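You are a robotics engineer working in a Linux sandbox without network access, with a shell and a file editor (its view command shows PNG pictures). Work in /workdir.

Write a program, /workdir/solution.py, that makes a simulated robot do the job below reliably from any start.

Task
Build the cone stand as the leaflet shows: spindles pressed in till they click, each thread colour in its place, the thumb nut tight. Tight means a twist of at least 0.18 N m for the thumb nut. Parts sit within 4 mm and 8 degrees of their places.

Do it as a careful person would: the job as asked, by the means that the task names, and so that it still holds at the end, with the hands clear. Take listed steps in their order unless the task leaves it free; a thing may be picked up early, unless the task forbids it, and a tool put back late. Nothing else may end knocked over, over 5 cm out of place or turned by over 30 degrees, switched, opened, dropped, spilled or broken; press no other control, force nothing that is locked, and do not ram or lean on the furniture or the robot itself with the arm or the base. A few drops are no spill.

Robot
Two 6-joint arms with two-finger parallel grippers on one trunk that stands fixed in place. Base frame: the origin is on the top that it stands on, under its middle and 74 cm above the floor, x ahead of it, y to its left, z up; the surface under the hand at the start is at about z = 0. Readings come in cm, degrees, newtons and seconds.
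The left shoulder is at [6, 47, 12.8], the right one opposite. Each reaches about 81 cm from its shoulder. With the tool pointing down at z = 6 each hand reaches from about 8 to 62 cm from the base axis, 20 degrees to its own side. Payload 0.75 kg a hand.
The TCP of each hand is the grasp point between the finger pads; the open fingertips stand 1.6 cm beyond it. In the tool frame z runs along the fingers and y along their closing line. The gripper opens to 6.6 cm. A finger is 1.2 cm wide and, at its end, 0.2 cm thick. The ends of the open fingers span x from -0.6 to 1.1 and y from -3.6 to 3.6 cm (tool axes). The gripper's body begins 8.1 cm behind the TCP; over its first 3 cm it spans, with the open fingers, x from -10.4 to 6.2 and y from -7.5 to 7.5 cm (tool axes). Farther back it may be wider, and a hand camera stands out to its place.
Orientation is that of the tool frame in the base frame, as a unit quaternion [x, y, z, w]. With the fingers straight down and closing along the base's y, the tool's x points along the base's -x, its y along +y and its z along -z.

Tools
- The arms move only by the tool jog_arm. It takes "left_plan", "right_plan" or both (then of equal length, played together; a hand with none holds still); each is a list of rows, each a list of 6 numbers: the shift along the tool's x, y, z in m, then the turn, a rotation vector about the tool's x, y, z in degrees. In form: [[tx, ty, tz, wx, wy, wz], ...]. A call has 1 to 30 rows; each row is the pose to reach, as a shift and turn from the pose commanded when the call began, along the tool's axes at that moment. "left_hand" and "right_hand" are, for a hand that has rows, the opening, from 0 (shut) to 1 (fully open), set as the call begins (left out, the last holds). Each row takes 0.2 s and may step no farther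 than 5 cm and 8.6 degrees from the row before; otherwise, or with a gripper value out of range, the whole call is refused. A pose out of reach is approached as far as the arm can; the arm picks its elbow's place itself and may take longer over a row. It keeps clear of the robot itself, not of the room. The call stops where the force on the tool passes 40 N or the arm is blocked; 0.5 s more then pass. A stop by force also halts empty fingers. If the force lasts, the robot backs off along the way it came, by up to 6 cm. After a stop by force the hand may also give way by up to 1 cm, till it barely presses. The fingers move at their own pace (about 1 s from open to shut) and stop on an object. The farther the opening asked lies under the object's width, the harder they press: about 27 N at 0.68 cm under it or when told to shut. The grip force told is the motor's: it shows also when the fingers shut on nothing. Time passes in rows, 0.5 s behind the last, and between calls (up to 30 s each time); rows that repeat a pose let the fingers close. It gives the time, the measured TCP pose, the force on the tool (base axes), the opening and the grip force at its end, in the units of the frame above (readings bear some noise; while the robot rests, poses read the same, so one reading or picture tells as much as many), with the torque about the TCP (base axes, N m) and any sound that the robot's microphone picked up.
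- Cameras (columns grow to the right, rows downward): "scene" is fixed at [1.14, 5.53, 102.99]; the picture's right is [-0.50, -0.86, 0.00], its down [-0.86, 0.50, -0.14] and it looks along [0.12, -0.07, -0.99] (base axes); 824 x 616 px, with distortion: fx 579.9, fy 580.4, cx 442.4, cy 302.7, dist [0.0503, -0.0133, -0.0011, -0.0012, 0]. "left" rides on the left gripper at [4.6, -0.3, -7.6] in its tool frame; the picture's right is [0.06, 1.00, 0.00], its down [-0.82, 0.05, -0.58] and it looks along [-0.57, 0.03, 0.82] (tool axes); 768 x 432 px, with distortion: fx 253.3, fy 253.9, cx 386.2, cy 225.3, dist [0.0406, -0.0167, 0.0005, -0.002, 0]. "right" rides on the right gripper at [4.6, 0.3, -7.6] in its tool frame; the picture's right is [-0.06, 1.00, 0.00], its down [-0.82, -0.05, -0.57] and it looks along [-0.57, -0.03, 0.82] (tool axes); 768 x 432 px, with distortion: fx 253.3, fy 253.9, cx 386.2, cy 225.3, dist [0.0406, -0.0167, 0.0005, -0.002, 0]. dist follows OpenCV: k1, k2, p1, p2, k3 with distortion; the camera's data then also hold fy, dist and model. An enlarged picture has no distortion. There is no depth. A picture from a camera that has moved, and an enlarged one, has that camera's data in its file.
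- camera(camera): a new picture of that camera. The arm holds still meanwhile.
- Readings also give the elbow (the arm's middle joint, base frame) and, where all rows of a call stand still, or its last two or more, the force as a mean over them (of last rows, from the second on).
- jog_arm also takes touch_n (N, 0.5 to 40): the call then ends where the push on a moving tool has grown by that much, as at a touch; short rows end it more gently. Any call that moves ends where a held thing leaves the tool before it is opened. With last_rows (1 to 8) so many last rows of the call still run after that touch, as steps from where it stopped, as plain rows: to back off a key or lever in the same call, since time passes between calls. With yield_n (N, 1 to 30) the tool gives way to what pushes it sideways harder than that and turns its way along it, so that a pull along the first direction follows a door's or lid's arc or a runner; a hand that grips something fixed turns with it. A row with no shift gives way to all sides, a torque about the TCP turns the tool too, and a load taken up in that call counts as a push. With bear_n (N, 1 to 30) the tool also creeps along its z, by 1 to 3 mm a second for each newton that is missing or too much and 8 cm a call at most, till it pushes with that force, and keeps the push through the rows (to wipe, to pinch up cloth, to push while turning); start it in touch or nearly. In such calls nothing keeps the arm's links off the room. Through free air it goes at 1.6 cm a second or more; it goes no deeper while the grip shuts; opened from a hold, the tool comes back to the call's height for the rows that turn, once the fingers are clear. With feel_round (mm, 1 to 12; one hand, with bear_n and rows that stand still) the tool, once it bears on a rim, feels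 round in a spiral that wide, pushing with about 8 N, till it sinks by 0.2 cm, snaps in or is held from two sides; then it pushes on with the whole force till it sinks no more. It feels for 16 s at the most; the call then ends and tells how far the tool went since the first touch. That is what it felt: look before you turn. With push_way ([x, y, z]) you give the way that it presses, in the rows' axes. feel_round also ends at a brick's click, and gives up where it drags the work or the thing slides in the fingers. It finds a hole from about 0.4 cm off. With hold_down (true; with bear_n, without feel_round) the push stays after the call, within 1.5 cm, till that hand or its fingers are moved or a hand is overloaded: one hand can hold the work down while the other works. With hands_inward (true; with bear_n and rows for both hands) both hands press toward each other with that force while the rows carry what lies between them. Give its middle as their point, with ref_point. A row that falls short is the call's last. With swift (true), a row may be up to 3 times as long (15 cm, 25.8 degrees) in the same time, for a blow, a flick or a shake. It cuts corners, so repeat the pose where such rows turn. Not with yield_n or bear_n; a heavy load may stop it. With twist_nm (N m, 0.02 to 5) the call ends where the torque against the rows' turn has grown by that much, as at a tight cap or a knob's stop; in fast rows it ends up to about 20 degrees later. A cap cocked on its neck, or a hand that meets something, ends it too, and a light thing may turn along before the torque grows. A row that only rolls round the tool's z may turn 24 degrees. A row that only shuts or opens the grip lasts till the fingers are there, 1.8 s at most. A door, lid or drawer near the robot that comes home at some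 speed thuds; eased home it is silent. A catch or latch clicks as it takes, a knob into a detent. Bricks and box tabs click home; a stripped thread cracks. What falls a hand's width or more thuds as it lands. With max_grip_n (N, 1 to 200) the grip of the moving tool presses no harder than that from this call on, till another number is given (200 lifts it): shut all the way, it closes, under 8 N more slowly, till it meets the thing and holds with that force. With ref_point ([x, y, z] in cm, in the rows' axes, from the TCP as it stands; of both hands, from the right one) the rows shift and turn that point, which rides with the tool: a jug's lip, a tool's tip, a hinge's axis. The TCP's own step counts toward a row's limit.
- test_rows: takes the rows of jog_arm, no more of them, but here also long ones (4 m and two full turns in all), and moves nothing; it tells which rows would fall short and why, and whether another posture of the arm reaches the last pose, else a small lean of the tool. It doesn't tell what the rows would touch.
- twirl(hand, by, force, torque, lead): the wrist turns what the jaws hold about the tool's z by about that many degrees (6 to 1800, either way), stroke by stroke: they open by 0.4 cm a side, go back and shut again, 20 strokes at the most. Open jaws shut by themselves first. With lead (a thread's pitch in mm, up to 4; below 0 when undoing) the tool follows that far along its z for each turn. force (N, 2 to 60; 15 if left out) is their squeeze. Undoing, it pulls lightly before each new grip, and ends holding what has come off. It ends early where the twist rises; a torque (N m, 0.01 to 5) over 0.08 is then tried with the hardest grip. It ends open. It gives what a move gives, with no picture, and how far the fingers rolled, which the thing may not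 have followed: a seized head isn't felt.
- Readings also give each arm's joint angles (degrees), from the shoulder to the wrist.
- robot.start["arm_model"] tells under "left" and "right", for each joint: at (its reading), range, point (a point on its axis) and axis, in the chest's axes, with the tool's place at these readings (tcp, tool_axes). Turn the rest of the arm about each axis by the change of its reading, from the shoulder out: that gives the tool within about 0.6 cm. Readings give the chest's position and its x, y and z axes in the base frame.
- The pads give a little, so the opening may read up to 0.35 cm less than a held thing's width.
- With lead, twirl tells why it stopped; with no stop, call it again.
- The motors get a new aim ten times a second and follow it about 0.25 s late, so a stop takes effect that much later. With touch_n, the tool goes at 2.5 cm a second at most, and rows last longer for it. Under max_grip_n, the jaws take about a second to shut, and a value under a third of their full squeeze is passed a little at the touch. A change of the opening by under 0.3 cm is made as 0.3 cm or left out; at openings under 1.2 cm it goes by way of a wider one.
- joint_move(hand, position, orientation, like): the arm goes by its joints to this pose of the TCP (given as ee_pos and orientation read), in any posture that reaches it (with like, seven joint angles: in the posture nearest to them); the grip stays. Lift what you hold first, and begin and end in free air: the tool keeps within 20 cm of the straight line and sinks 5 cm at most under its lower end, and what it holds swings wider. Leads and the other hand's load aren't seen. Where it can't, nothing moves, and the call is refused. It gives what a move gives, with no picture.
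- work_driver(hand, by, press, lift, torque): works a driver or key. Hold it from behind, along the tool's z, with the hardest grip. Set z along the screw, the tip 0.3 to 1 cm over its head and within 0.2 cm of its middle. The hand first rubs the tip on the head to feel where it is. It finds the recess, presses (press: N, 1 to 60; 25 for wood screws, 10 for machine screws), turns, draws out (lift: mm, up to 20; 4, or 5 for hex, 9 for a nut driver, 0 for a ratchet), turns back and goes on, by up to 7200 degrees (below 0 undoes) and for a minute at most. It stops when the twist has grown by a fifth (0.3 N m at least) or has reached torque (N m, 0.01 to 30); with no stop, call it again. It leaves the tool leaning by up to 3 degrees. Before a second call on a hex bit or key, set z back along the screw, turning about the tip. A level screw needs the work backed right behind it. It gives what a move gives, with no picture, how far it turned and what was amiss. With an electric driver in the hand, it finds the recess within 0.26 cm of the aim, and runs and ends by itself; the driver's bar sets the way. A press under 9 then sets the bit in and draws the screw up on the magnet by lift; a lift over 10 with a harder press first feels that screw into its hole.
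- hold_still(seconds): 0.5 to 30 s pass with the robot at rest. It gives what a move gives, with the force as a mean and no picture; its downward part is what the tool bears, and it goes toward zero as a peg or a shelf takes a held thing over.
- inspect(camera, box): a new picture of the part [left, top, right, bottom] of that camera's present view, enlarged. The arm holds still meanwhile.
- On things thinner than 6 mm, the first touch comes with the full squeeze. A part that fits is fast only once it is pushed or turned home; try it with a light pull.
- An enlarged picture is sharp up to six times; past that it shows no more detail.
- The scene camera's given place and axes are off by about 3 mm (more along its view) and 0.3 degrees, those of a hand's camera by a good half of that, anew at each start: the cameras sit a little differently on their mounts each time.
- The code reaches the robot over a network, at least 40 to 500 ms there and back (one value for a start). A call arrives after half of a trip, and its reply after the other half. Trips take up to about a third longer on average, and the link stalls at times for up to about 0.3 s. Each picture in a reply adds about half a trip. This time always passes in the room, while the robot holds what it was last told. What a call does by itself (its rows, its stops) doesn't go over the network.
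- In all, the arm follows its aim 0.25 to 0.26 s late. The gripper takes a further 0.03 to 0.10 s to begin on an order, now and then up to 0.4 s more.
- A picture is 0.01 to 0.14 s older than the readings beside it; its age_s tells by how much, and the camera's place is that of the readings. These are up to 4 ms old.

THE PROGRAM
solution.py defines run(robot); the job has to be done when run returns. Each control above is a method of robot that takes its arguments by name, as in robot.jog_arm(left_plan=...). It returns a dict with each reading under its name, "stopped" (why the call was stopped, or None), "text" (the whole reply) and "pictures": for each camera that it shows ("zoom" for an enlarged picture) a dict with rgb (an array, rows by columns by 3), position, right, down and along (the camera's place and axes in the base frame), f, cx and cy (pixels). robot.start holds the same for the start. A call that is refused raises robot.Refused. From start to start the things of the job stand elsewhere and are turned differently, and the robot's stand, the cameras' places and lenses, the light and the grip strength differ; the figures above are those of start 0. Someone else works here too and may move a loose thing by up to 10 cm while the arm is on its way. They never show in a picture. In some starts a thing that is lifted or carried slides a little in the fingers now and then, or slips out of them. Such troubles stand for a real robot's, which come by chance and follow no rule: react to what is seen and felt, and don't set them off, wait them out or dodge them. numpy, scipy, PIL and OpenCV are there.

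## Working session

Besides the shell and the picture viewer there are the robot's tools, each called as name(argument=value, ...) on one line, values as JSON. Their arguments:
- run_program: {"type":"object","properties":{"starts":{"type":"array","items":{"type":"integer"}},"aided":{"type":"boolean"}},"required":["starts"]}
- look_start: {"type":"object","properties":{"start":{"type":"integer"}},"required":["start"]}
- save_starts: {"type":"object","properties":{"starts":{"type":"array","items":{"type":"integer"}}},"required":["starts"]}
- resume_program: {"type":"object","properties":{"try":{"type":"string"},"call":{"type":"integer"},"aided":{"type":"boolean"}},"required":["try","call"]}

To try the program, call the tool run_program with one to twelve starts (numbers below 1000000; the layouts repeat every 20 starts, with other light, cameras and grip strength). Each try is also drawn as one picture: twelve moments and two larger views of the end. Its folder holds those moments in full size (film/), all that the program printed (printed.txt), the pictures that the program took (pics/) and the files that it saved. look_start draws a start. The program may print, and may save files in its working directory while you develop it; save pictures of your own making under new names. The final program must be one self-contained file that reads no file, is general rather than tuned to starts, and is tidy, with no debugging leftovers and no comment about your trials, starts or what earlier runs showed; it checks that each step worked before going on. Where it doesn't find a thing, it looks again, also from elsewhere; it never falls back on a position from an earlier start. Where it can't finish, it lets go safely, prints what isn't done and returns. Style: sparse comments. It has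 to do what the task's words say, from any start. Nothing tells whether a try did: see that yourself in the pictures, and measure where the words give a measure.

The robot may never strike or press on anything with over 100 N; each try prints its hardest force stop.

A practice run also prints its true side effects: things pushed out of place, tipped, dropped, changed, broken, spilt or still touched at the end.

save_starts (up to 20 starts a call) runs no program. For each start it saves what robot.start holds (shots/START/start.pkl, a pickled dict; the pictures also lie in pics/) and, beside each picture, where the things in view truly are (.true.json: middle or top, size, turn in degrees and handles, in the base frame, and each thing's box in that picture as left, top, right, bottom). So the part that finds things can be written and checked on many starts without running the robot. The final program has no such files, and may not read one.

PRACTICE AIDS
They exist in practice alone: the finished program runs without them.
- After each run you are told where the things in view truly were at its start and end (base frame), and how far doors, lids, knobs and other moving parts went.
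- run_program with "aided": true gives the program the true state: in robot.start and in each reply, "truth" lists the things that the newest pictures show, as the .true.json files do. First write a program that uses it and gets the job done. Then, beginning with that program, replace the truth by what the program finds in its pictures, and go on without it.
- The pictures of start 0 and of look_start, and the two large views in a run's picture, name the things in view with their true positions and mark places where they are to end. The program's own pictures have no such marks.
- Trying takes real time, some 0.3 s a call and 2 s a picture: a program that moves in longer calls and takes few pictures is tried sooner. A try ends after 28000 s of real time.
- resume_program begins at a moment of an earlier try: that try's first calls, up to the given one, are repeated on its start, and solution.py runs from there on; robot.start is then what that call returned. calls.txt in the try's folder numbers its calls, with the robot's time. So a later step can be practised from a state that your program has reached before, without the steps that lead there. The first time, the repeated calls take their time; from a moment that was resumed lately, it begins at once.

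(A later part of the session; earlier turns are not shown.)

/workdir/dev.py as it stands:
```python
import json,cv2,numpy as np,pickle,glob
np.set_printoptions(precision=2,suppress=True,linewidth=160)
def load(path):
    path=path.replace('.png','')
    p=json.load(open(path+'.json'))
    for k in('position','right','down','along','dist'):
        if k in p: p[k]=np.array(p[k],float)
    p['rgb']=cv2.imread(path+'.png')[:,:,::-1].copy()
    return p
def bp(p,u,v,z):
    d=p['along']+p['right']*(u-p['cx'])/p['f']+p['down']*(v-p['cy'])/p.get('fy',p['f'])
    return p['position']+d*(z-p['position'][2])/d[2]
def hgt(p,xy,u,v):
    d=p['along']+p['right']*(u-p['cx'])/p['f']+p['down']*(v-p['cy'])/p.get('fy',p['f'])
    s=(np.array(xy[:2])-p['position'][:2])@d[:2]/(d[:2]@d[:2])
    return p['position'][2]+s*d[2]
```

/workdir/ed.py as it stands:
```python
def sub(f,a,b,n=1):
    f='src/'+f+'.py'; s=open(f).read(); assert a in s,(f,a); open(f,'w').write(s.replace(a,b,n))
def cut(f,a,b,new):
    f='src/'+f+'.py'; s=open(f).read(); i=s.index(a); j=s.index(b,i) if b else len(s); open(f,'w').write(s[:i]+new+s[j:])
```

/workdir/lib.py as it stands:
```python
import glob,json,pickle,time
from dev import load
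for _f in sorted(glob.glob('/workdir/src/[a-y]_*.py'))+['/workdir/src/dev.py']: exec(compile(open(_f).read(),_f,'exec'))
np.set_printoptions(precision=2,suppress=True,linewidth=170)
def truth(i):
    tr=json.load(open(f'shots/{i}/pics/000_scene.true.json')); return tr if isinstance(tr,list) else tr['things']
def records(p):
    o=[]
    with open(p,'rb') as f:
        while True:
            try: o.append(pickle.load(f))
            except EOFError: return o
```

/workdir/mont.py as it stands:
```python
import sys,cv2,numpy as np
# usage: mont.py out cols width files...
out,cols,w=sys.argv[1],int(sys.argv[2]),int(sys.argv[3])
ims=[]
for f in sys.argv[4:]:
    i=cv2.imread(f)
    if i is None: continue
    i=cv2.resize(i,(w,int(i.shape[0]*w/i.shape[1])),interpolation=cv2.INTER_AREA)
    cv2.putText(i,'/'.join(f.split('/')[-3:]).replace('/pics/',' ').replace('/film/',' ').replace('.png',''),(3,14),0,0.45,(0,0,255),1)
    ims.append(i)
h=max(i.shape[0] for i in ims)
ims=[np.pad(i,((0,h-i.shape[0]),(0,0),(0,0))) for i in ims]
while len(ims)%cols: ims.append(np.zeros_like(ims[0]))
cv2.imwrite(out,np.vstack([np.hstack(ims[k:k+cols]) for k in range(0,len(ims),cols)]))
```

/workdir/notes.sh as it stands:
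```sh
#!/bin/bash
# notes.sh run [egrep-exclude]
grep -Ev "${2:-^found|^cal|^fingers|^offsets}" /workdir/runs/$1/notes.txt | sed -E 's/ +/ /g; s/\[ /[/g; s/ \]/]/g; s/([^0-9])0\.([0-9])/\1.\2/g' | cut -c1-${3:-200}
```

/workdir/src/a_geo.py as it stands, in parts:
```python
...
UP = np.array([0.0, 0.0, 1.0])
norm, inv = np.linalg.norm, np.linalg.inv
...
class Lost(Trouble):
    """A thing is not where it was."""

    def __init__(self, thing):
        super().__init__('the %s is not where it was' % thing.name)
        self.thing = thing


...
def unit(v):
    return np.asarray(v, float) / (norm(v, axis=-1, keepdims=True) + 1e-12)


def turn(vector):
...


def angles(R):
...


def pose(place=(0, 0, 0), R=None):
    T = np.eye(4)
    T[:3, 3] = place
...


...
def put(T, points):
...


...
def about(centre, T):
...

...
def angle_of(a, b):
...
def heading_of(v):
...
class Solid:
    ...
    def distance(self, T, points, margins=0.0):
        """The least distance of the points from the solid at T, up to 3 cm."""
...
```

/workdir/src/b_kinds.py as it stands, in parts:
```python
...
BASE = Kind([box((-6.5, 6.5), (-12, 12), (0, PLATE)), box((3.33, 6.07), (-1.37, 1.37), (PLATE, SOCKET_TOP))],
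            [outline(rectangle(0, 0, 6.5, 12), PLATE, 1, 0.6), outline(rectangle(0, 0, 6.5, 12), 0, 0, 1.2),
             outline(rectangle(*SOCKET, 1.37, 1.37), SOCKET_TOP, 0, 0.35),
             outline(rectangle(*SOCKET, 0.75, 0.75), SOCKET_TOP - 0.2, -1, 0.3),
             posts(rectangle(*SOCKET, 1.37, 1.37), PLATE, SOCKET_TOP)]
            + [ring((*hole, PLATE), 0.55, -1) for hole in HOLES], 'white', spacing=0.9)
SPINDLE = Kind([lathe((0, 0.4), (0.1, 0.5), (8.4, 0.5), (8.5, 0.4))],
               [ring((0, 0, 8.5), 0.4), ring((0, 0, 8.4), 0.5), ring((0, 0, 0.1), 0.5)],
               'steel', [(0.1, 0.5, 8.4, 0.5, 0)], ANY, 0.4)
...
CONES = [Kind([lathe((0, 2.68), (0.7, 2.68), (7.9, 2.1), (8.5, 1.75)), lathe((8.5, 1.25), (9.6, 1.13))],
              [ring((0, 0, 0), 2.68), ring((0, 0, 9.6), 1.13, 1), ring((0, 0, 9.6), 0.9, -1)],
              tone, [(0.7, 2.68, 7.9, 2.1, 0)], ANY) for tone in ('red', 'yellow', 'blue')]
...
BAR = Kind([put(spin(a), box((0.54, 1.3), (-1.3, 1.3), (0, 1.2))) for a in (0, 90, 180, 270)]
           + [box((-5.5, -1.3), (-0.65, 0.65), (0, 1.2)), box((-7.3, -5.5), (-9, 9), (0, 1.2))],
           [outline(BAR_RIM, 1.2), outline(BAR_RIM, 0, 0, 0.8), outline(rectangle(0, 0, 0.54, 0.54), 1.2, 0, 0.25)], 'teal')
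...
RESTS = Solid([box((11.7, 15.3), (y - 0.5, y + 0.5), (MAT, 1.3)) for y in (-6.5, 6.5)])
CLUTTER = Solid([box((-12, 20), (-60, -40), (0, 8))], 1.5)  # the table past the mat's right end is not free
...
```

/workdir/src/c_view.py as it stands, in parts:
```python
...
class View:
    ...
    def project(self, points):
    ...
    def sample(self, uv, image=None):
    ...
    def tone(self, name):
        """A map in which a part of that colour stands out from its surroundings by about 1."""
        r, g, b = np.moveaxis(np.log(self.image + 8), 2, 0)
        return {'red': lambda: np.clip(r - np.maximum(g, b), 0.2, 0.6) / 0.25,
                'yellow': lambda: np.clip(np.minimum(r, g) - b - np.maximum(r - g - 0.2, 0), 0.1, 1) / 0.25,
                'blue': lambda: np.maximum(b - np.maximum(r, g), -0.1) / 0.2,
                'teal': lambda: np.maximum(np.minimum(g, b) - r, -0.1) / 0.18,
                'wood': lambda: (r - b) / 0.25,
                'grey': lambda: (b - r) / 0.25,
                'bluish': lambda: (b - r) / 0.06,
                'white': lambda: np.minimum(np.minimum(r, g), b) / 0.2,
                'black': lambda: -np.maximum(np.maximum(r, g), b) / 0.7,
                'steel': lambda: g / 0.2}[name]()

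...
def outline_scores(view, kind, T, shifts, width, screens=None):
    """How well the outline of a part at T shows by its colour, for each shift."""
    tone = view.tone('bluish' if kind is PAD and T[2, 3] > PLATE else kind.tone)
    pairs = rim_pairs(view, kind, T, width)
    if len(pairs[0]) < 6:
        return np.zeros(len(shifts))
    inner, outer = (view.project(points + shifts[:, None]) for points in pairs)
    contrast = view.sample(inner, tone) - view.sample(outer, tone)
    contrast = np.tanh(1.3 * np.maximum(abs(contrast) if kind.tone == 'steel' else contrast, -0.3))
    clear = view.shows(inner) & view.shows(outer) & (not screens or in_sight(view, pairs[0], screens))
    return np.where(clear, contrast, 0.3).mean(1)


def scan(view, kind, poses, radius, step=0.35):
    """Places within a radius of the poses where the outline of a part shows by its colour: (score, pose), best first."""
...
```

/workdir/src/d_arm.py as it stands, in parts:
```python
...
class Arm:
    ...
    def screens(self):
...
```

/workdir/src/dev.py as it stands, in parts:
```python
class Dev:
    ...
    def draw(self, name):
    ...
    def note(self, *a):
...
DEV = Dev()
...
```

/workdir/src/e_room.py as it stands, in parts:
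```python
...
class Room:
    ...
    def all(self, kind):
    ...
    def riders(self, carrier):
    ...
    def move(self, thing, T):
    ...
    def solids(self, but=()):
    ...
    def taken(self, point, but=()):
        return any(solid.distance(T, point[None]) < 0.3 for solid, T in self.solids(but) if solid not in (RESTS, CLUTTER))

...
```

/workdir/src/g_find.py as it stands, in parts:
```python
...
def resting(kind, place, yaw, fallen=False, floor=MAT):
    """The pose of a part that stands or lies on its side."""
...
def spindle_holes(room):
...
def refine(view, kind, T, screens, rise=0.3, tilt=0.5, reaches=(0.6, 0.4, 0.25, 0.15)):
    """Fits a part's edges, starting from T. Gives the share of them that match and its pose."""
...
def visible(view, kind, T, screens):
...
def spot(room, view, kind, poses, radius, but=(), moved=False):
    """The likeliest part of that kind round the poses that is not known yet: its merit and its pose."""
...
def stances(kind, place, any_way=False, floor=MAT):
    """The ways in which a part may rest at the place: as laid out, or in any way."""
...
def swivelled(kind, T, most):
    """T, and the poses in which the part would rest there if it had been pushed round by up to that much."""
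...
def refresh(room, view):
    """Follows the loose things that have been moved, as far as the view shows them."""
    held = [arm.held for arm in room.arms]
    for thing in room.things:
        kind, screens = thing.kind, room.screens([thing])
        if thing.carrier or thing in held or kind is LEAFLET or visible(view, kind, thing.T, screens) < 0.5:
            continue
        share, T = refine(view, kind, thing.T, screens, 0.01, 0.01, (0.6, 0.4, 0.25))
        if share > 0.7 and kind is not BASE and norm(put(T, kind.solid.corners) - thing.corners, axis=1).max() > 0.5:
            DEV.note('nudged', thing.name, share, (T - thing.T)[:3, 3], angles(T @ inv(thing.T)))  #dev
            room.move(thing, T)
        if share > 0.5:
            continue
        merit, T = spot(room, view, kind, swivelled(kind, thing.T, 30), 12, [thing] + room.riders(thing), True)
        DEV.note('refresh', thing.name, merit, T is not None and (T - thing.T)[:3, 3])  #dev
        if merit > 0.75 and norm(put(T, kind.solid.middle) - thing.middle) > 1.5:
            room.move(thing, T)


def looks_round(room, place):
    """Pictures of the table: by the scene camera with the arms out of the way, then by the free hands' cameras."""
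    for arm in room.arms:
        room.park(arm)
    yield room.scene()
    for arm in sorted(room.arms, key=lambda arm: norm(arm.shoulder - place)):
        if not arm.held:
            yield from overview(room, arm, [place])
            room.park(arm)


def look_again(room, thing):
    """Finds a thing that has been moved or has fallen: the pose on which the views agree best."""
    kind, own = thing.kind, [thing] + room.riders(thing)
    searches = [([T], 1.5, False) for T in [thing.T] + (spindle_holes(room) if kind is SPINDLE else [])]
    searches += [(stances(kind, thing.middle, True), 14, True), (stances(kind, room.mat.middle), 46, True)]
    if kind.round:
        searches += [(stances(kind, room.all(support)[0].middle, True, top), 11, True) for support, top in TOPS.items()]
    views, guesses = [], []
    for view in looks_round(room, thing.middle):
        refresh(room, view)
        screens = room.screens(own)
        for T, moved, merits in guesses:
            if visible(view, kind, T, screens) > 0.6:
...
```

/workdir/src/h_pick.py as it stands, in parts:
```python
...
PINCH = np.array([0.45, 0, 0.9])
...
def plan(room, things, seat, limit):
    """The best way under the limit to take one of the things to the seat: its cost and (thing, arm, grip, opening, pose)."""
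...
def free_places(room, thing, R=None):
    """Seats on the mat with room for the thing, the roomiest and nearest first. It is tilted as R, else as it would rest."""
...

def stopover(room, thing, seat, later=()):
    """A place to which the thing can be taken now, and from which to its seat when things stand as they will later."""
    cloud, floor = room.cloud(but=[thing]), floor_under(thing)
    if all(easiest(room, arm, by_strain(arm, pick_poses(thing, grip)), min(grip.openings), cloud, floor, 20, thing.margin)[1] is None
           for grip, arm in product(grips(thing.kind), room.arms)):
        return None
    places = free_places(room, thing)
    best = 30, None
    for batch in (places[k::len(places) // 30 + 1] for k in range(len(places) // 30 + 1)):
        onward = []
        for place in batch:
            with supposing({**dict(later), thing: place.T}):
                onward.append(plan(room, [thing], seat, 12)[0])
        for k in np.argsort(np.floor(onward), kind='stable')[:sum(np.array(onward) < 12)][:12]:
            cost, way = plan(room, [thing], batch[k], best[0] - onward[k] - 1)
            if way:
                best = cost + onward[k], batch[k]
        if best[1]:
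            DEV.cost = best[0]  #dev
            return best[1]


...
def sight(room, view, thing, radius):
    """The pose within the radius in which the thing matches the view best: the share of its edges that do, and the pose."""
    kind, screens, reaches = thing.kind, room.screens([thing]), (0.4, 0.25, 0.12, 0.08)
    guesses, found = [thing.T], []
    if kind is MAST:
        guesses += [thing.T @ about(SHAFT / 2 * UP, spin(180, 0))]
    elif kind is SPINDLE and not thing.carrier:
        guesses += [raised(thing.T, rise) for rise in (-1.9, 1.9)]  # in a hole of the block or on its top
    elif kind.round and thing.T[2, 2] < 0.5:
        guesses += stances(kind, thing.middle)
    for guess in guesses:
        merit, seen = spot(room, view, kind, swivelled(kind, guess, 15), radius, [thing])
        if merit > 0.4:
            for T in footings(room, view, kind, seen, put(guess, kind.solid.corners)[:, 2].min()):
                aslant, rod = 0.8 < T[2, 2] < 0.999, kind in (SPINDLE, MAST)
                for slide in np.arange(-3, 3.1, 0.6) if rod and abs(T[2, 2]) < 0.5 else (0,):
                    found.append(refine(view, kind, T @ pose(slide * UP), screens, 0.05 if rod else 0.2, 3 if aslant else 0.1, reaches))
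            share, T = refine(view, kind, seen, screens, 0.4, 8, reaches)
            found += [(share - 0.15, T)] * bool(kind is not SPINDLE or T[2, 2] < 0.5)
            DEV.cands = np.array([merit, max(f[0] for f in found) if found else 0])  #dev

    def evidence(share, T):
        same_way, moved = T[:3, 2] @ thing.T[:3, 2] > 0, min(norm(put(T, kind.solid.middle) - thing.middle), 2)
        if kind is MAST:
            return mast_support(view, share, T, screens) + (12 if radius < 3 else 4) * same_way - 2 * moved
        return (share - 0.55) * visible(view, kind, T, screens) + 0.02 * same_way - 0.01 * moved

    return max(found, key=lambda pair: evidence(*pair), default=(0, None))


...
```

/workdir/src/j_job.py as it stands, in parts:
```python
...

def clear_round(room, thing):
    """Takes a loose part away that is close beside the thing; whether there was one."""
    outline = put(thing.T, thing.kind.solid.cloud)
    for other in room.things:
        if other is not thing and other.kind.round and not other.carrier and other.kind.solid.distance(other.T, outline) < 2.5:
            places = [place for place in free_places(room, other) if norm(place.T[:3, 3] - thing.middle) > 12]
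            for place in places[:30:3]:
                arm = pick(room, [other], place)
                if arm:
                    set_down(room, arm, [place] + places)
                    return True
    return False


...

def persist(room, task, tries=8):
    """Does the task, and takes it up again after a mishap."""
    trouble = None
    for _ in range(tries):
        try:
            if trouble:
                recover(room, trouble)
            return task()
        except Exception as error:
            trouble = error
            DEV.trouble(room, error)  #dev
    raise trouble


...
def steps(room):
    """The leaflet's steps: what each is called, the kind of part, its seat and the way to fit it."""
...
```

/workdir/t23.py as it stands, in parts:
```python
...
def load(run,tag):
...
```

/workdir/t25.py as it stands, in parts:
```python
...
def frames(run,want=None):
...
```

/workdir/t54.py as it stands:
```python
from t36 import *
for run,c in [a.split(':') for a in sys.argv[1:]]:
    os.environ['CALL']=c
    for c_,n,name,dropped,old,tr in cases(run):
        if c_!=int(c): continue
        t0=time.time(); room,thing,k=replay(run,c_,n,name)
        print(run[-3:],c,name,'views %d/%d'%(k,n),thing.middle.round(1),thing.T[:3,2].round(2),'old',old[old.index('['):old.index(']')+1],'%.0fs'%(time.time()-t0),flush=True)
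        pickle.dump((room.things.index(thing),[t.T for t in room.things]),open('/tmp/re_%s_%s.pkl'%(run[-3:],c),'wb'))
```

```bash
cd /workdir; cat > e1.py <<'EOF'
from ed import *
cut('g_find',"        share, T = refine(view, kind, thing.T, screens, 0.01","def looks_round(",'''        share = refine(view, kind, thing.T, screens, reaches=(0.6, 0.4, 0.25))[0]
        for radius in [1.5] * (share < 0.72 and kind is not BASE) + [12] * (share < 0.5):
            merit, T = spot(room, view, kind, swivelled(kind, thing.T, 30), radius, [thing] + room.riders(thing), radius > 2)
            DEV.note('refresh', thing.name, radius, share, merit, T is not None and np.r_[(T - thing.T)[:3, 3], angles(T @ inv(thing.T))])  #dev
            if merit > 0.75 and (kind is not BASE or norm((T - thing.T)[:2, 3]) > 1.5):
                room.move(thing, T)
                break


''')
sub('g_find',"[1.5] * (share < 0.72 and kind is not BASE) + [12] * (share < 0.5)","[1.5] * bool(share < 0.72 and kind is not BASE) + [12] * bool(share < 0.5)")
EOF
python3 e1.py; : > /tmp/w/notes.txt; python3 t54.py 024_start234:75; grep -v '^  ' /tmp/w/notes.txt | sed -E 's/ +/ /g; s/\[ /[/g; s/ \]/]/g; s/([^0-9])0\.([0-9])/\1.\2/g' | grep -v 'again spindle 1.5' | head -40
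```

```text
234 75 spindle views 9/9 [19.9  9.1  1.1] [ 0.06 -1.    0.  ] old [17.72  7.65  1.1 ] 49s
refresh guide bar 1.5 .65 .95 [-.42 -.36 .05 0. -0. 3.63]
refresh spindle 1.5 .07 0 False
refresh spindle 12 .07 .55 [-4.45 14.74 -0. -.34 -.03 -0.]
refresh blue cone 1.5 .68 .76 [1. -1.22 -.73 -7.52 -4.98 -.42]
again spindle 14 16 [.59 .56 .46 .46 .41 .35] .6 [40.02 14.55 1.1] [-.01 -1. -0.] .44
again spindle 46 1 [.53 .45 .43 .42 .41 .39] .53 [18.18 12.54 4.85] [-0. 0. 1.] .52
again spindle 11 16 [.64 .38 .36 .34 .32 .11] .65 [31.01 -7.22 3.1] [.67 -.75 -0.] .9
again spindle 11 16 [.6 .47 .41 .35 .31 .1] .6 [14.55 4.14 1.1] [.89 .45 0.] .73
again spindle 44 16 [.58 .57 .52 .5 .48 .44] .6 [40.03 14.55 1.1] [-.01 -1. -0.] .44
rating .57 [31.01 -7.22 3.1]
refresh mast 1.5 .59 .54 [.91 -.87 .15 -0. .01 4.88]
refresh spindle 1.5 0. 0 False
refresh spindle 12 0. .66 [-6.19 3.77 -0. -.35 -.04 -0.]
again spindle 14 16 [.63 .6 .54 .48 .26 .2] .63 [19.74 11.66 4.85] [0. 0. 1.] .34
again spindle 46 1 [.55 .48 .48 .42 .34 .28] .61 [19.44 11.79 4.85] [0. -0. 1.] .37
again spindle 11 16 [.55 .43 .37 .18 .12 -0.] .56 [27.54 -2.44 6.84] [-0. -0. 1.] .48
again spindle 11 16 [.31 .3 .15 .12 .09 .04] .31 [17.52 15.18 1.1] [.44 -.9 -0.] .36
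rating .65 [27.79 -3.01 6.04]
refresh mast 1.5 .64 .64 [.03 -.71 -.04 0. .01 .42]
again spindle 14 16 [.44 .43 .39 .35 .3 .28] .44 [21.75 23.12 4.85] [0. -0. 1.] .6
again spindle 46 1 [.52 .47 .45 .42 .39 .29] .52 [28.65 28.05 4.85] [-0. -0. 1.] .6
again spindle 11 16 [.32 .28 .2 .17 .14 .11] .32 [39.7 12.35 1.1] [.47 .88 0.] .3
again spindle 11 16 [.45 .28 .28 .24 .23 .18] .64 [20.29 23.23 3.5] [.03 -1. -0.] .53
rating .65 [27.79 -3.01 6.04]
refresh mast 1.5 .65 .64 [.43 -.93 -.07 -0. 0. .47]
again spindle 14 16 [.38 .34 .3 .27 .27 .14] .38 [35.65 19.35 4.86] [0. -0. 1.] .6
again spindle 46 1 [.4 .39 .39 .38 .32 .3] .4 [-6.67 40.16 4.25] [0. -0. 1.] .6
again spindle 11 16 [.33 .3 .27 .26 .22 .02] .33 [39.71 12.12 1.1] [.42 .91 -0.] .31
again spindle 11 16 [.51 .36 .33 .25 .24 .21] .51 [17.6 30.7 7.25] [-0. -0. 1.] .6
rating .65 [27.79 -3.01 6.04]
refresh mast 1.5 .69 .65 [.03 -.01 -.21 0. 0. .31]
refresh spindle 1.5 .17 0 False
refresh spindle 12 .17 .36 [9.6 10.72 -0. -.34 -.03 -0.]
refresh blue cone 1.5 .41 .53 [-1. -.48 .39 2.74 4.24 .24]
refresh blue cone 12 .41 .33 [-.77 -1.64 .05 -.57 3.94 .06]
again spindle 14 16 [.3 .26 .25 .22 .2 .19] .3 [18. .6 1.1] [.51 -.86 0.] .59
again spindle 46 1 [.51 .42 .41 .34 .3 .17] .51 [52.29 21.35 4.26] [0. -0. 1.] .6
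again spindle 11 16 [.33 .31 .3 .28 .28 -.07] .33 [44.3 16.27 1.1] [.82 .57 0.] .6
again spindle 11 16 [.48 .43 .42 .4 .32 .23] .51 [31.89 19.41 1.1] [.41 -.91 -0.] .6
rating .65 [27.79 -3.01 6.04]
```

```bash
cd /workdir; cat > t55.py <<'EOF'
from t25 import *
run='024_start234'; os.chdir('/workdir'); fs=[]
for c,f,room,arm,v,tr in frames(run,lambda c,f:75<c<92):
    th=room.all(BAR)[0]; scr=room.screens([th])
    m,T2=spot(room,v,BAR,swivelled(BAR,th.T,15),1.5,[th])
    if m<.75: continue
    th.T=T2; sp=[t for t in room.all(SPINDLE) if not t.carrier][0]
    T=resting(SPINDLE,th.middle+(4.2,6.2,0),5,True); scr=room.screens([sp])
    sh,T1=refine(v,SPINDLE,T,scr,.05,.1); DEV.draw('/tmp/b%d'%c); fs.append('/tmp/b%d_0.jpg'%c)
    sc=scan(v,SPINDLE,stances(SPINDLE,put(T,SPINDLE.solid.middle),True),14); rank=[(i,round(float(s),2)) for i,(s,P) in enumerate(sc) if norm(put(P,SPINDLE.solid.middle)-put(T,SPINDLE.solid.middle))<1.5 and abs(P[:3,2]@T[:3,2])>.97]
    print(c,'vis %.2f share %.2f'%(visible(v,SPINDLE,T1,scr),sh),'outline',outline_scores(v,SPINDLE,T1,np.zeros((1,3)),.35,scr),outline_scores(v,SPINDLE,T1,np.zeros((1,3)),.35),(T1-T)[:3,3],room.taken(put(T1,SPINDLE.solid.middle),[sp]),len(sc),rank[:3])
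    uv=v.project(put(T,SPINDLE.solid.middle)); r=int(6*v.f[0]/norm(v.T[:3,3]-T[:3,3])); im=cv2.imread(fs[-1]); cv2.imwrite(fs[-1],cv2.resize(cv2.warpAffine(im,np.float32([[1,0,r-uv[0]],[0,1,r-uv[1]]]),(2*r,2*r)),(400,400),interpolation=cv2.INTER_CUBIC))
os.system('python3 /workdir/mont.py /tmp/a.png 3 400 '+' '.join(fs))
EOF
python3 t55.py
```

```text
78 vis 0.63 share 0.96 outline [0.48] [0.62] [ 0.13  0.09 -0.  ] False 1394 [(507, 0.71), (850, 0.63)]
80 vis 0.68 share 0.81 outline [0.64] [0.9] [-0.19 -0.01 -0.  ] True 742 [(2, 0.87), (6, 0.85)]
82 vis 0.68 share 0.76 outline [0.5] [0.78] [-0.33 -0.01  0.  ] True 989 [(4, 0.87), (11, 0.82)]
86 vis 0.58 share 0.88 outline [0.42] [0.42] [-0.01  0.   -0.  ] False 469 []
89 vis 0.68 share 0.71 outline [0.7] [0.9] [-0.18 -0.04 -0.  ] True 907 [(2, 0.86), (9, 0.82)]
```

View /tmp/a.png

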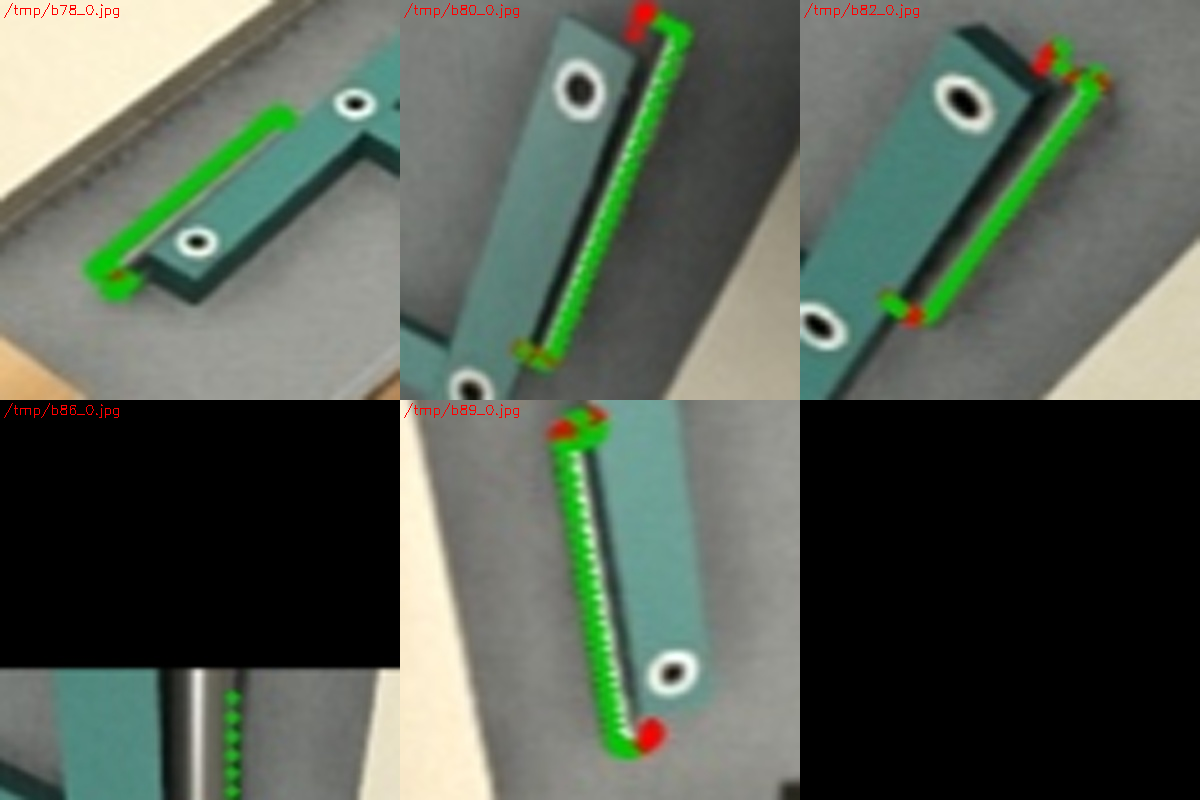

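```bash
cd /workdir; cat > e1.py <<'EOF'
from ed import *
sub('e_room',"return any(solid.distance(T, point[None]) < 0.3 for solid, T in self.solids(but) if solid not in (RESTS, CLUTTER))",
"""return any(solid.distance(T, point[None]) < 0.4 * (solid is SPINDLE.solid)
                   for solid, T in self.solids(but) if solid not in (RESTS, CLUTTER))""")
sub('c_view',"""                'steel': lambda: g / 0.2}[name]()""","""                'dull': lambda: np.clip((0.7 - np.ptp([r, g, b], axis=0)) / 0.25, 0, 1),
                'steel': lambda: g / 0.2}[name]()""")
sub('c_view',"""    contrast = np.tanh(1.3 * np.maximum(abs(contrast) if kind.tone == 'steel' else contrast, -0.3))
""","""    if kind.tone == 'steel':
        contrast = abs(contrast) * view.sample(inner, view.tone('dull'))
    contrast = np.tanh(1.3 * np.maximum(contrast, -0.3))
""")
sub('g_find',"""    searches = [([T], 1.5, False) for T in [thing.T] + (spindle_holes(room) if kind is SPINDLE else [])]
""","""    holes = [T for T in spindle_holes(room) if kind is SPINDLE and not room.taken(put(T, 4 * UP), own)]
    searches = [([T], 1.5, False) for T in [thing.T] + holes]
""")
cut('j_job',"def clear_round(","            for place in places[:30:3]",'''def clear_round(room, thing):
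    """Takes a loose part away that is close beside the thing; whether there was one."""
    outline = put(thing.T, thing.kind.solid.cloud)
    for other in sorted(room.things, key=lambda other: other.kind.solid.distance(other.T, outline)):
        kind = other.kind
        if other is not thing and (kind.round or kind is BAR) and not other.carrier and kind.solid.distance(other.T, outline) < 2.5:
            places = [place for place in free_places(room, other) if kind.solid.distance(place.T, outline) > 2.9
                      and norm(place.T[:3, 3] - thing.middle) > 12 * kind.round]
''')
EOF
python3 e1.py; (timeout 570 python3 t54.py 024_start234:75 022_start117:40 022_start105:33 022_start102:29 022_start106:31 022_start108:30 022_start109:53 022_start108:171 022_start111:256 > /tmp/o1 2>&1 & timeout 570 python3 t54.py 022_start113:237 022_start118:187 024_start227:453 022_start111:53 022_start113:52 022_start114:48 022_start116:43 022_start118:56 > /tmp/o2 2>&1; wait); cat /tmp/o1 /tmp/o2 | sed -E 's/ +/ /g'
```

```text
234 75 spindle views 9/9 [19.9 9.1 1.1] [ 0.09 -1. 0. ] old [17.72 7.65 1.1 ] 50s
117 40 spindle views 3/4 [41.8 1.8 1.1] [-0.02 -1. -0. ] old [27.69 27.89 1.09] 29s
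105 33 spindle views 6/9 [13.7 30.1 3.5] [0.04 1. 0. ] old [12.94 20.15 5.35] 36s
102 29 spindle views 4/4 [13.7 24.3 7.2] [0. 0. 1.] old [11.92 25.65 5.47] 27s
106 31 spindle views 4/6 [16.7 19.3 7.2] [0. 0. 1.] old [16.48 18.59 5.46] 30s
108 30 spindle views 2/2 [15.6 18.9 7.2] [0. 0. 1.] old [16.11 19.31 5.43] 17s
109 53 spindle views 4/4 [14.5 26.1 7.2] [-0. -0. 1.] old [14.55 16.66 5.43] 29s
108 171 mast views 1/1 [37.6 -1.3 1.9] [-0.07 -1. 0. ] old [37.63 -1.27 1.91] 1s
111 256 mast views 6/6 [35.7 -2.2 1.8] [-0.26 -0.97 0. ] old [35.67 -2.21 1.78] 87s
113 237 mast views 2/2 [37. -1.9 2. ] [ 0. -1. -0.] old [37.01 -1.95 2.02] 46s
118 187 mast views 9/9 [35.7 1.1 2. ] [ 0.03 -1. 0. ] old [35.73 1.06 1.99] 138s
227 453 mast views 5/5 [36.9 -2.5 2. ] [ 0.03 -1. 0. ] old [36.92 -2.47 1.95] 83s
111 53 spindle views 2/2 [13.5 25.8 5.7] [0. 0. 1.] old [13.53 25.78 5.65] 17s
113 52 spindle views 2/2 [14.1 25.4 5.5] [0. 0. 1.] old [14.09 25.43 5.55] 16s
114 48 spindle views 4/4 [17.3 30.8 5.5] [ 0. -0. 1.] old [17.34 30.75 5.55] 23s
116 43 spindle views 4/4 [14.7 25.6 5.5] [0. 0. 1.] old [16.5 23.44 5.48] 22s
118 56 spindle views 3/9 [16.3 19.3 7.2] [0. 0. 1.] old [15.44 21.86 5.65] 27s
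```

```bash
cd /workdir; sed -i "s#sorted(glob.glob('/workdir/src/\[a-y\]_\*.py'))+\['/workdir/src/dev.py'\]#sorted(glob.glob(os.environ.get('SRC','/workdir/src')+'/[a-y]_*.py'))+['/workdir/src/dev.py']#; s/^import glob,json/import os,glob,json/" lib.py; head -3 lib.py; export SRC=/workdir/old/src_024; (timeout 570 python3 t54.py 022_start117:40 022_start105:33 022_start102:29 022_start106:31 > /tmp/o1 2>&1 & timeout 570 python3 t54.py  022_start108:30 022_start109:53 022_start116:43 022_start118:56 > /tmp/o2 2>&1; wait); cat /tmp/o1 /tmp/o2 | sed -E 's/ +/ /g'; for r in 102 106 108 109 116 118; do grep -m3 -A3 'REFOUND spindle' runs/022_start$r/notes.txt | head -4 | grep TRUE | sed -E 's/.*spindle//' | tr '\n' ' '; echo; done
```

```text
import os,glob,json,pickle,time
from dev import load
for _f in sorted(glob.glob(os.environ.get('SRC','/workdir/src')+'/[a-y]_*.py'))+['/workdir/src/dev.py']: exec(compile(open(_f).read(),_f,'exec'))
117 40 spindle views 3/4 [27.7 27.9 1.1] [ 0.93 0.36 -0. ] old [27.69 27.89 1.09] 29s
105 33 spindle views 6/9 [13.7 30. 3.5] [0.05 1. 0. ] old [12.94 20.15 5.35] 32s
102 29 spindle views 2/4 [13.7 24.3 7.2] [0. 0. 1.] old [11.92 25.65 5.47] 17s
106 31 spindle views 3/6 [16.7 19.3 7.2] [0. 0. 1.] old [16.48 18.59 5.46] 24s
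108 30 spindle views 1/2 [15.7 18.9 7.2] [-0. 0. 1.] old [16.11 19.31 5.43] 5s
109 53 spindle views 4/4 [14.5 26.1 7.2] [-0. -0. 1.] old [14.55 16.66 5.43] 27s
116 43 spindle views 4/4 [15.8 21.9 7.2] [-0. 0. 1.] old [16.5 23.44 5.48] 24s
118 56 spindle views 3/9 [16.3 19.3 7.2] [0. 0. 1.] old [15.44 21.86 5.65] 29s
 [13.8, 23.8, 7.4] 112. 0 [3.1, 11.6]  [13.0, 20.3, 5.4] 91. 0 [1.1, 9.6]  [13.1, 15.5, 5.4] 91. 0 [1.1, 9.6] 
 [16.8, 19.3, 7.4] 75. 0 [3.1, 11.6]  [14.7, 20.5, 5.4] 90. 0 [1.1, 9.6]  [14.7, 15.7, 5.4] 90. 0 [1.1, 9.6] 
 [14.8, 25.0, 5.4] 90. 0 [1.1, 9.6]  [15.6, 18.6, 7.4] 102. 0 [3.1, 11.6]  [14.8, 15.4, 5.4] 90. 0 [1.1, 9.6] 
 [14.6, 25.4, 5.4] 80. 0 [1.1, 9.6]  [14.7, 20.5, 5.4] 90. 0 [1.1, 9.6]  [14.7, 15.7, 5.4] 90. 0 [1.1, 9.6] 
 [15.9, 21.8, 7.4] 96. 0 [3.1, 11.6]  [14.6, 20.5, 5.4] 90. 0 [1.1, 9.6]  [14.7, 15.7, 5.4] 90. 0 [1.1, 9.6] 
 [16.7, 18.8, 7.4] 113. 0 [3.1, 11.6]  [14.7, 20.5, 5.4] 90. 0 [1.1, 9.6]  [14.7, 15.7, 5.4] 90. 0 [1.1, 9.6] 
```

```bash
cd /workdir; unset SRC; cat > e1.py <<'EOF'
from ed import *
sub('e_room',"0.4 * (solid is SPINDLE.solid)","0.3 * (solid is not BAR.solid)")
sub('c_view',"""                'dull': lambda: np.clip((0.7 - np.ptp([r, g, b], axis=0)) / 0.25, 0, 1),
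""","")
sub('c_view',"view.sample(inner, view.tone('dull'))","np.clip(2.7 - view.sample(inner, view.tone('teal')), 0, 1)")
EOF
python3 e1.py; (timeout 570 python3 t54.py 024_start234:75 022_start117:40 022_start105:33 022_start102:29 022_start106:31 > /tmp/o1 2>&1 & timeout 570 python3 t54.py  022_start108:30 022_start109:53 022_start116:43 022_start118:56 022_start114:48 022_start111:53 > /tmp/o2 2>&1; wait); cat /tmp/o1 /tmp/o2 | sed -E 's/ +/ /g'
```

```text
234 75 spindle views 9/9 [19.9 9.1 1.1] [ 0.09 -1. 0. ] old [17.72 7.65 1.1 ] 49s
117 40 spindle views 3/4 [27.7 27.9 1.1] [ 0.93 0.36 -0. ] old [27.69 27.89 1.09] 28s
105 33 spindle views 6/9 [13.7 30. 3.5] [0.05 1. 0. ] old [12.94 20.15 5.35] 33s
102 29 spindle views 2/4 [13.7 24.3 7.2] [0. 0. 1.] old [11.92 25.65 5.47] 17s
106 31 spindle views 3/6 [16.7 19.3 7.2] [0. 0. 1.] old [16.48 18.59 5.46] 27s
108 30 spindle views 1/2 [15.7 18.9 7.2] [-0. 0. 1.] old [16.11 19.31 5.43] 5s
109 53 spindle views 4/4 [14.5 26.1 7.2] [-0. -0. 1.] old [14.55 16.66 5.43] 28s
116 43 spindle views 4/4 [15.8 21.9 7.2] [-0. 0. 1.] old [16.5 23.44 5.48] 26s
118 56 spindle views 3/9 [16.3 19.3 7.2] [0. 0. 1.] old [15.44 21.86 5.65] 29s
114 48 spindle views 2/4 [17.3 30.8 5.5] [ 0. -0. 1.] old [17.34 30.75 5.55] 16s
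111 53 spindle views 2/2 [13.5 25.8 5.7] [0. 0. 1.] old [13.53 25.78 5.65] 16s
```

```bash
cd /workdir; cat > t56.py <<'EOF'
from t23 import *
import os
room=load('024_start234','lost75'); k,Ts=pickle.load(open('/tmp/re_234_75.pkl','rb')); os.chdir('/tmp/w')
for t,T in zip(room.things,Ts): t.T=T
sp=room.things[k]; sp.carrier=None
for a in room.arms: a.u=a.home.copy(); a.held=None; a.gap=6.6; a.fix=np.eye(4)
seat=list(steps(room))[1][2]; t0=time.time()
for m in (.3,0,-.3,-.6):
    sp.margin=m; c,w=plan(room,[sp],seat,20); print(m,c,w and (w[1].name,put(w[2].T,PINCH),w[3]),'stopover',stopover(room,sp,seat) is not None,'%.0fs'%(time.time()-t0))
sp.margin=.3
def fake(room,things,seat):
    c,w=plan(room,things,seat,20); print('  plan',things[0].name,c,put(seat.T,things[0].kind.solid.middle),heading_of(seat.T[:3,0]))
    if w: things[0].T=seat.T; return w[1]
lib.pick=fake; lib.set_down=lambda *a:None
print(lib.clear_round(room,sp),'%.0fs'%(time.time()-t0))
c,w=plan(room,[sp],seat,20); print(c,w and (w[1].name,put(w[2].T,PINCH),angle_of(w[2].T[:3,2],-UP)),'stopover',w or stopover(room,sp,seat) is not None,'%.0fs'%(time.time()-t0))
EOF
python3 t56.py
```

```text
0.3 20 None stopover False 2s
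0 7.127817700262312 ('left', array([0., 0., 4.]), 3.2) stopover False 4s
-0.3 7.127817700262312 ('left', array([0., 0., 4.]), 3.2) stopover True 47s
-0.6 7.127817700262312 ('left', array([0., 0., 4.]), 3.2) stopover True 92s
  plan guide bar 1.5727657709425702 [ 28.38 -23.03   1.2 ] 151.02150894362532
True 92s
6.019218924865903 ('left', array([0., 0., 4.]), np.float64(57.000000000074415)) stopover (<lib.Thing object at 0x7f8fcbaa3790>, <lib.Arm object at 0x7f8fcb320050>, <lib.Grip object at 0x7f8fcb481f20>, 3.2, array([[-0.08,  1.  , -0.05, 20.  ],
       [ 0.84,  0.09,  0.54,  8.51],
       [ 0.54, -0.  , -0.84,  2.2 ],
       [ 0.  ,  0.  ,  0.  ,  1.  ]])) 93s
```

```bash
cd /workdir; for d in runs/024_start*; do echo -n "${d: -3}: "; grep TROUBLE $d/notes.txt | sed -E "s/TROUBLE //; s/ is not where it was//; s/the //g; s/call //; s/['()]/ /g; s/ +/ /g" | tr '\n' ';' | cut -c1-330; echo; done; ./notes.sh 024_start237 '^found|^cal|^fing|^offs|gauge|trim|sunk|watch|press|again|refresh|TRUE tr|TRUE refound thread cone \[3' 150 | awk '/lost461/{p=1} p' | head -60
```

```text
220: Trouble fingers missed foam pad 140;Lost base 631;Lost base 653;

221: Lost red cone 393;Lost base 700;Lost base 719;Lost base 739;Lost base 758;

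223: Unfit mast does not go in 658;

224: Lost cone holder 304;Trouble guide bar does not go onto tenon 725;

227: Lost mast 453;

228: 
230: Trouble left arm did not get there: None 642;

232: Lost cone holder 288;Lost red cone 419;Trouble guide bar does not go onto tenon 826;

234: Lost spindle 74;Trouble fingers missed spindle 111;Trouble fingers missed spindle 128;Trouble fingers missed spindle 141;Trouble fingers missed spindle 157;Trouble fingers missed spindle 180;Trouble fingers missed spindle 193;Lost spindle 200;

237: Lost blue cone 461;Lost blue cone 486;Lost blue cone 511;Lost blue cone 535;Lost blue cone 559;Lost blue cone 583;

238: 
239: Unfit guide bar cannot be fitted as it is held 639;Lost base 815;Unfit guide bar cannot be fitted as it is held 861;Lost base 894;Lost base 1050;Lost base 1070;Lost base 1091;Lost base 1112;

STATE lost461 call 461 time 720.2
 !! right call 462 stops so far: 1, the hardest at 40 N
rating .66 [52.57 -10.3 2.32]
 !! right call 464 stops so far: 1, the hardest at 40 N
rating .66 [52.57 -10.3 2.32]
 !! right call 466 stops so far: 1, the hardest at 40 N
rating .66 [46.5 -8.44 2.88]
 !! right call 468 stops so far: 1, the hardest at 40 N
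rating .66 [46.5 -8.44 2.88]
 !! right call 470 stops so far: 1, the hardest at 40 N
rating .66 [46.5 -8.44 2.88]
 !! right call 472 stops so far: 1, the hardest at 40 N
 !! left call 473 stops so far: 1, the hardest at 40 N
rating .67 [46.5 -8.44 2.88]
 !! left call 475 stops so far: 1, the hardest at 40 N
rating .67 [46.5 -8.44 2.88]
 !! left call 477 stops so far: 1, the hardest at 40 N
rating .67 [46.5 -8.44 2.88]
 !! left call 479 stops so far: 1, the hardest at 40 N
rating .67 [46.5 -8.44 2.88]
 !! left call 481 stops so far: 1, the hardest at 40 N
REFOUND blue cone [46.5 -8.44 2.88] [.96 -.22 -.15]
 TRUE refound thread cone [44.9, -8.5, 4.0] 63. 80 [-.6, 8.6]
stopover blue cone [-9. -15. 2.94] -179.9
plan blue cone right 10.65 6.6 tilt 95. at [0. 0. 6.6] [38.8 42.54 64.42 11.04 65.4 -131.4]
 !! right call 483 stops so far: 1, the hardest at 40 N
 !! right call 484 stops so far: 1, the hardest at 40 N
locate blue cone [.39 .39] .42 moved [-.81 .21 .05] z 3.62 tilt 84.75
locate blue cone [.37] .39 moved [-1. .15 .13] z 3.71 tilt 94.66
TROUBLE Lost('the blue cone is not where it was') call 486
STATE lost486 call 486 time 854.
 !! right call 487 stops so far: 1, the hardest at 40 N
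 !! right call 488 stops so far: 1, the hardest at 40 N
rating .66 [52.39 -10.14 2.4]
 !! right call 490 stops so far: 1, the hardest at 40 N
rating .66 [52.39 -10.14 2.4]
 !! right call 492 stops so far: 1, the hardest at 40 N
rating .66 [52.39 -10.14 2.4]
 !! right call 494 stops so far: 1, the hardest at 40 N
rating .66 [52.39 -10.14 2.4]
 !! right call 496 stops so far: 1, the hardest at 40 N
rating .66 [52.39 -10.14 2.4]
 !! right call 498 stops so far: 1, the hardest at 40 N
 !! left call 499 stops so far: 1, the hardest at 40 N
rating .66 [52.39 -10.14 2.4]
 !! left call 501 stops so far: 1, the hardest at 40 N
rating .66 [52.39 -10.14 2.4]
 !! left call 503 stops so far: 1, the hardest at 40 N
rating .66 [52.39 -10.14 2.4]
 !! left call 505 stops so far: 1, the hardest at 40 N
rating .66 [52.39 -10.14 2.4]
 !! left call 507 stops so far: 1, the hardest at 40 N
REFOUND blue cone [52.39 -10.14 2.4] [-.71 -.7 -.08]
 TRUE refound thread cone [44.9, -8.5, 4.0] 63. 80 [-.6, 8.6]
stopover blue cone None None
 !! right call 509 stops so far: 1, the hardest at 40 N
locate blue cone [.41 .35] .35 moved [-12.98 5.37 -2.2] z .6 tilt 0.
TROUBLE Lost('the blue cone is not where it was') call 511
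STATE lost511 call 511 time 956.5
 !! right call 512 stops so far: 1, the hardest at 40 N
```

```bash
cd /workdir; cat > e1.py <<'EOF'
from ed import *
sub('h_pick',"""        guesses += stances(kind, thing.middle)
""","""        guesses += stances(kind, thing.middle)
    if kind.round and abs(thing.T[2, 2]) < 0.5:  # one end may rest on something
        level = unit(np.cross(thing.T[:3, 2], UP))
        guesses += [about(thing.middle, pose(R=turn(pitch * level))) @ thing.T for pitch in (-15, 15)]
""")
sub('j_job',"def persist(room, task, tries=8):","def persist(room, task, tries=12):")
EOF
python3 e1.py; cat > t57.py <<'EOF'
from t25 import *
run='024_start237'; os.chdir('/workdir'); fs=[]
for c,f,room,arm,v,tr in frames(run,lambda c,f:c in(485,486,510,511,534,535,558,559,582,583)):
    th=room.all(CONES[2])[0]; th.T=resting(CONES[2],(46.5,-8.44),heading_of((.96,-.22))+90,True); 
    if th.T[0,2]<0: th.T=resting(CONES[2],(46.5,-8.44),heading_of((.96,-.22))-90,True)
    if visible(v,th.kind,th.T,room.screens([th]))<.3: continue
    t0=time.time(); sh,T=sight(room,v,th,2.5 if 'zoom' in f or c in (485,) else 13)
    if T is None: print(c,f,'none'); continue
    print(c,f,'%.2f'%sh,put(T,th.kind.solid.middle),T[:3,2],'%.0fs'%(time.time()-t0)); refine(v,th.kind,T,room.screens([th]),.01,.01,(.08,)); DEV.draw('/tmp/b%d'%c); fs.append('/tmp/b%d_0.jpg'%c)
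os.system('python3 /workdir/mont.py /tmp/a.png 2 640 '+' '.join(fs[:4]))
EOF
python3 t57.py;  ./notes.sh 024_start237 '^found|^cal|^fing|^offs|gauge|trim|sunk|watch|press|again|refresh|TRUE tr|TRUE refound thread cone \[3|!!|rating|STATE' 150 | awk '/call 511/{p=1} p' | head -32
```

```text
485 528_zoom.png 0.65 [45.31 -8.59  4.58] [ 0.92 -0.32  0.23] 1s
486 529_right.png 0.64 [45.29 -8.55  4.53] [ 0.92 -0.32  0.22] 4s
510 555_zoom.png 0.74 [45.94 -8.65  4.36] [ 0.93 -0.31  0.18] 1s
511 556_right.png 0.81 [45.96 -8.66  4.19] [ 0.93 -0.31  0.19] 2s
534 580_zoom.png 0.70 [45.33 -8.63  4.52] [ 0.91 -0.34  0.23] 1s
535 581_right.png 0.63 [45.69 -8.66  4.44] [ 0.93 -0.31  0.19] 3s
558 605_zoom.png 0.67 [43.56 -8.86  5.82] [ 0.93 -0.31  0.19] 1s
559 606_right.png 0.77 [45.97 -8.7   4.27] [ 0.93 -0.32  0.2 ] 2s
582 630_zoom.png 0.66 [45.29 -8.69  4.59] [ 0.92 -0.33  0.23] 1s
583 631_right.png 0.66 [45.54 -8.81  4.74] [ 0.9  -0.35  0.27] 4s
TROUBLE Lost('the blue cone is not where it was') call 511
REFOUND blue cone [47.92 -10.62 2.85] [.87 -.5 -.07]
 TRUE refound thread cone [44.9, -8.5, 4.0] 63. 80 [-.6, 8.6]
stopover blue cone [-9. -24. 2.94] -179.9
plan blue cone right 10.73 6.6 tilt 80. at [0. 0. 4.2] [35.52 40.48 68.7 19.06 66.04 -123.46]
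locate blue cone [.32] .41 moved [-2.98 1.12 .34] z 3.53 tilt 90.2
locate blue cone [] .46 moved [-2.9 1.18 .33] z 3.52 tilt 77.65
TROUBLE Lost('the blue cone is not where it was') call 535
REFOUND blue cone [52.25 -10. 2.48] [-.69 -.72 -.08]
 TRUE refound thread cone [44.9, -8.5, 4.0] 63. 80 [-.6, 8.6]
stopover blue cone None None
locate blue cone [.42 .4] .4 moved [-12.85 5.51 -2.32] z .57 tilt 0.
TROUBLE Lost('the blue cone is not where it was') call 559
REFOUND blue cone [48.68 -11.37 2.44] [.85 -.52 -.1]
 TRUE refound thread cone [44.9, -8.5, 4.0] 63. 80 [-.6, 8.6]
stopover blue cone [-3. -21. 2.94] -149.9
plan blue cone right 11.31 6.6 tilt 80. at [0. 0. 2.47] [35.66 39.93 70.4 20.47 65.35 -122.65]
locate blue cone [] .46 moved [-3.79 1.52 1.14] z 4.04 tilt 100.72
TROUBLE Lost('the blue cone is not where it was') call 583
REFOUND blue cone [47.25 -7.72 2.64] [.99 -.08 -.14]
 TRUE refound thread cone [44.9, -8.5, 4.0] 63. 80 [-.6, 8.6]
stopover blue cone [-9. -21. 2.94] -179.9
plan blue cone right 13.67 6.6 tilt 80. at [0. 0. 2.47] [37.82 49.41 52.53 21.26 83.55 -141.56]
locate blue cone [.44 .37] .34 moved [-1.1 .03 .65] z 3.95 tilt 87.24
locate blue cone [.5 .66] .66 moved [-1.07 .12 .42] z 3.72 tilt 81.76
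plan blue cone right 5.97 6.6 tilt 95. at [0. 0. 6.6] [43.86 33.59 77.52 -7.18 50.46 64.18]
locate blue cone [.44 .83] .83 moved [-1.02 .18 .12] z 3.84 tilt 79.83
 at [-.05 -.03 -.08] F [-5. -4.5 -.2]
grip blue cone 4.29 4.4 [-.09 -.04 .11] 32.6
plan blue cone left 4.53 6.6 tilt 50. at [0. 0. 6.6] [-70.39 45.09 69.92 -46.98 34.56 47.95]
locate blue cone [.45 .76] .76 moved [-.91 .57 .23] z 3.56 tilt 94.63
plan blue cone left 4.53 6.6 tilt 50. at [0. 0. 6.6] [-72.24 42.36 73.9 -42.62 30.06 48.95]
```

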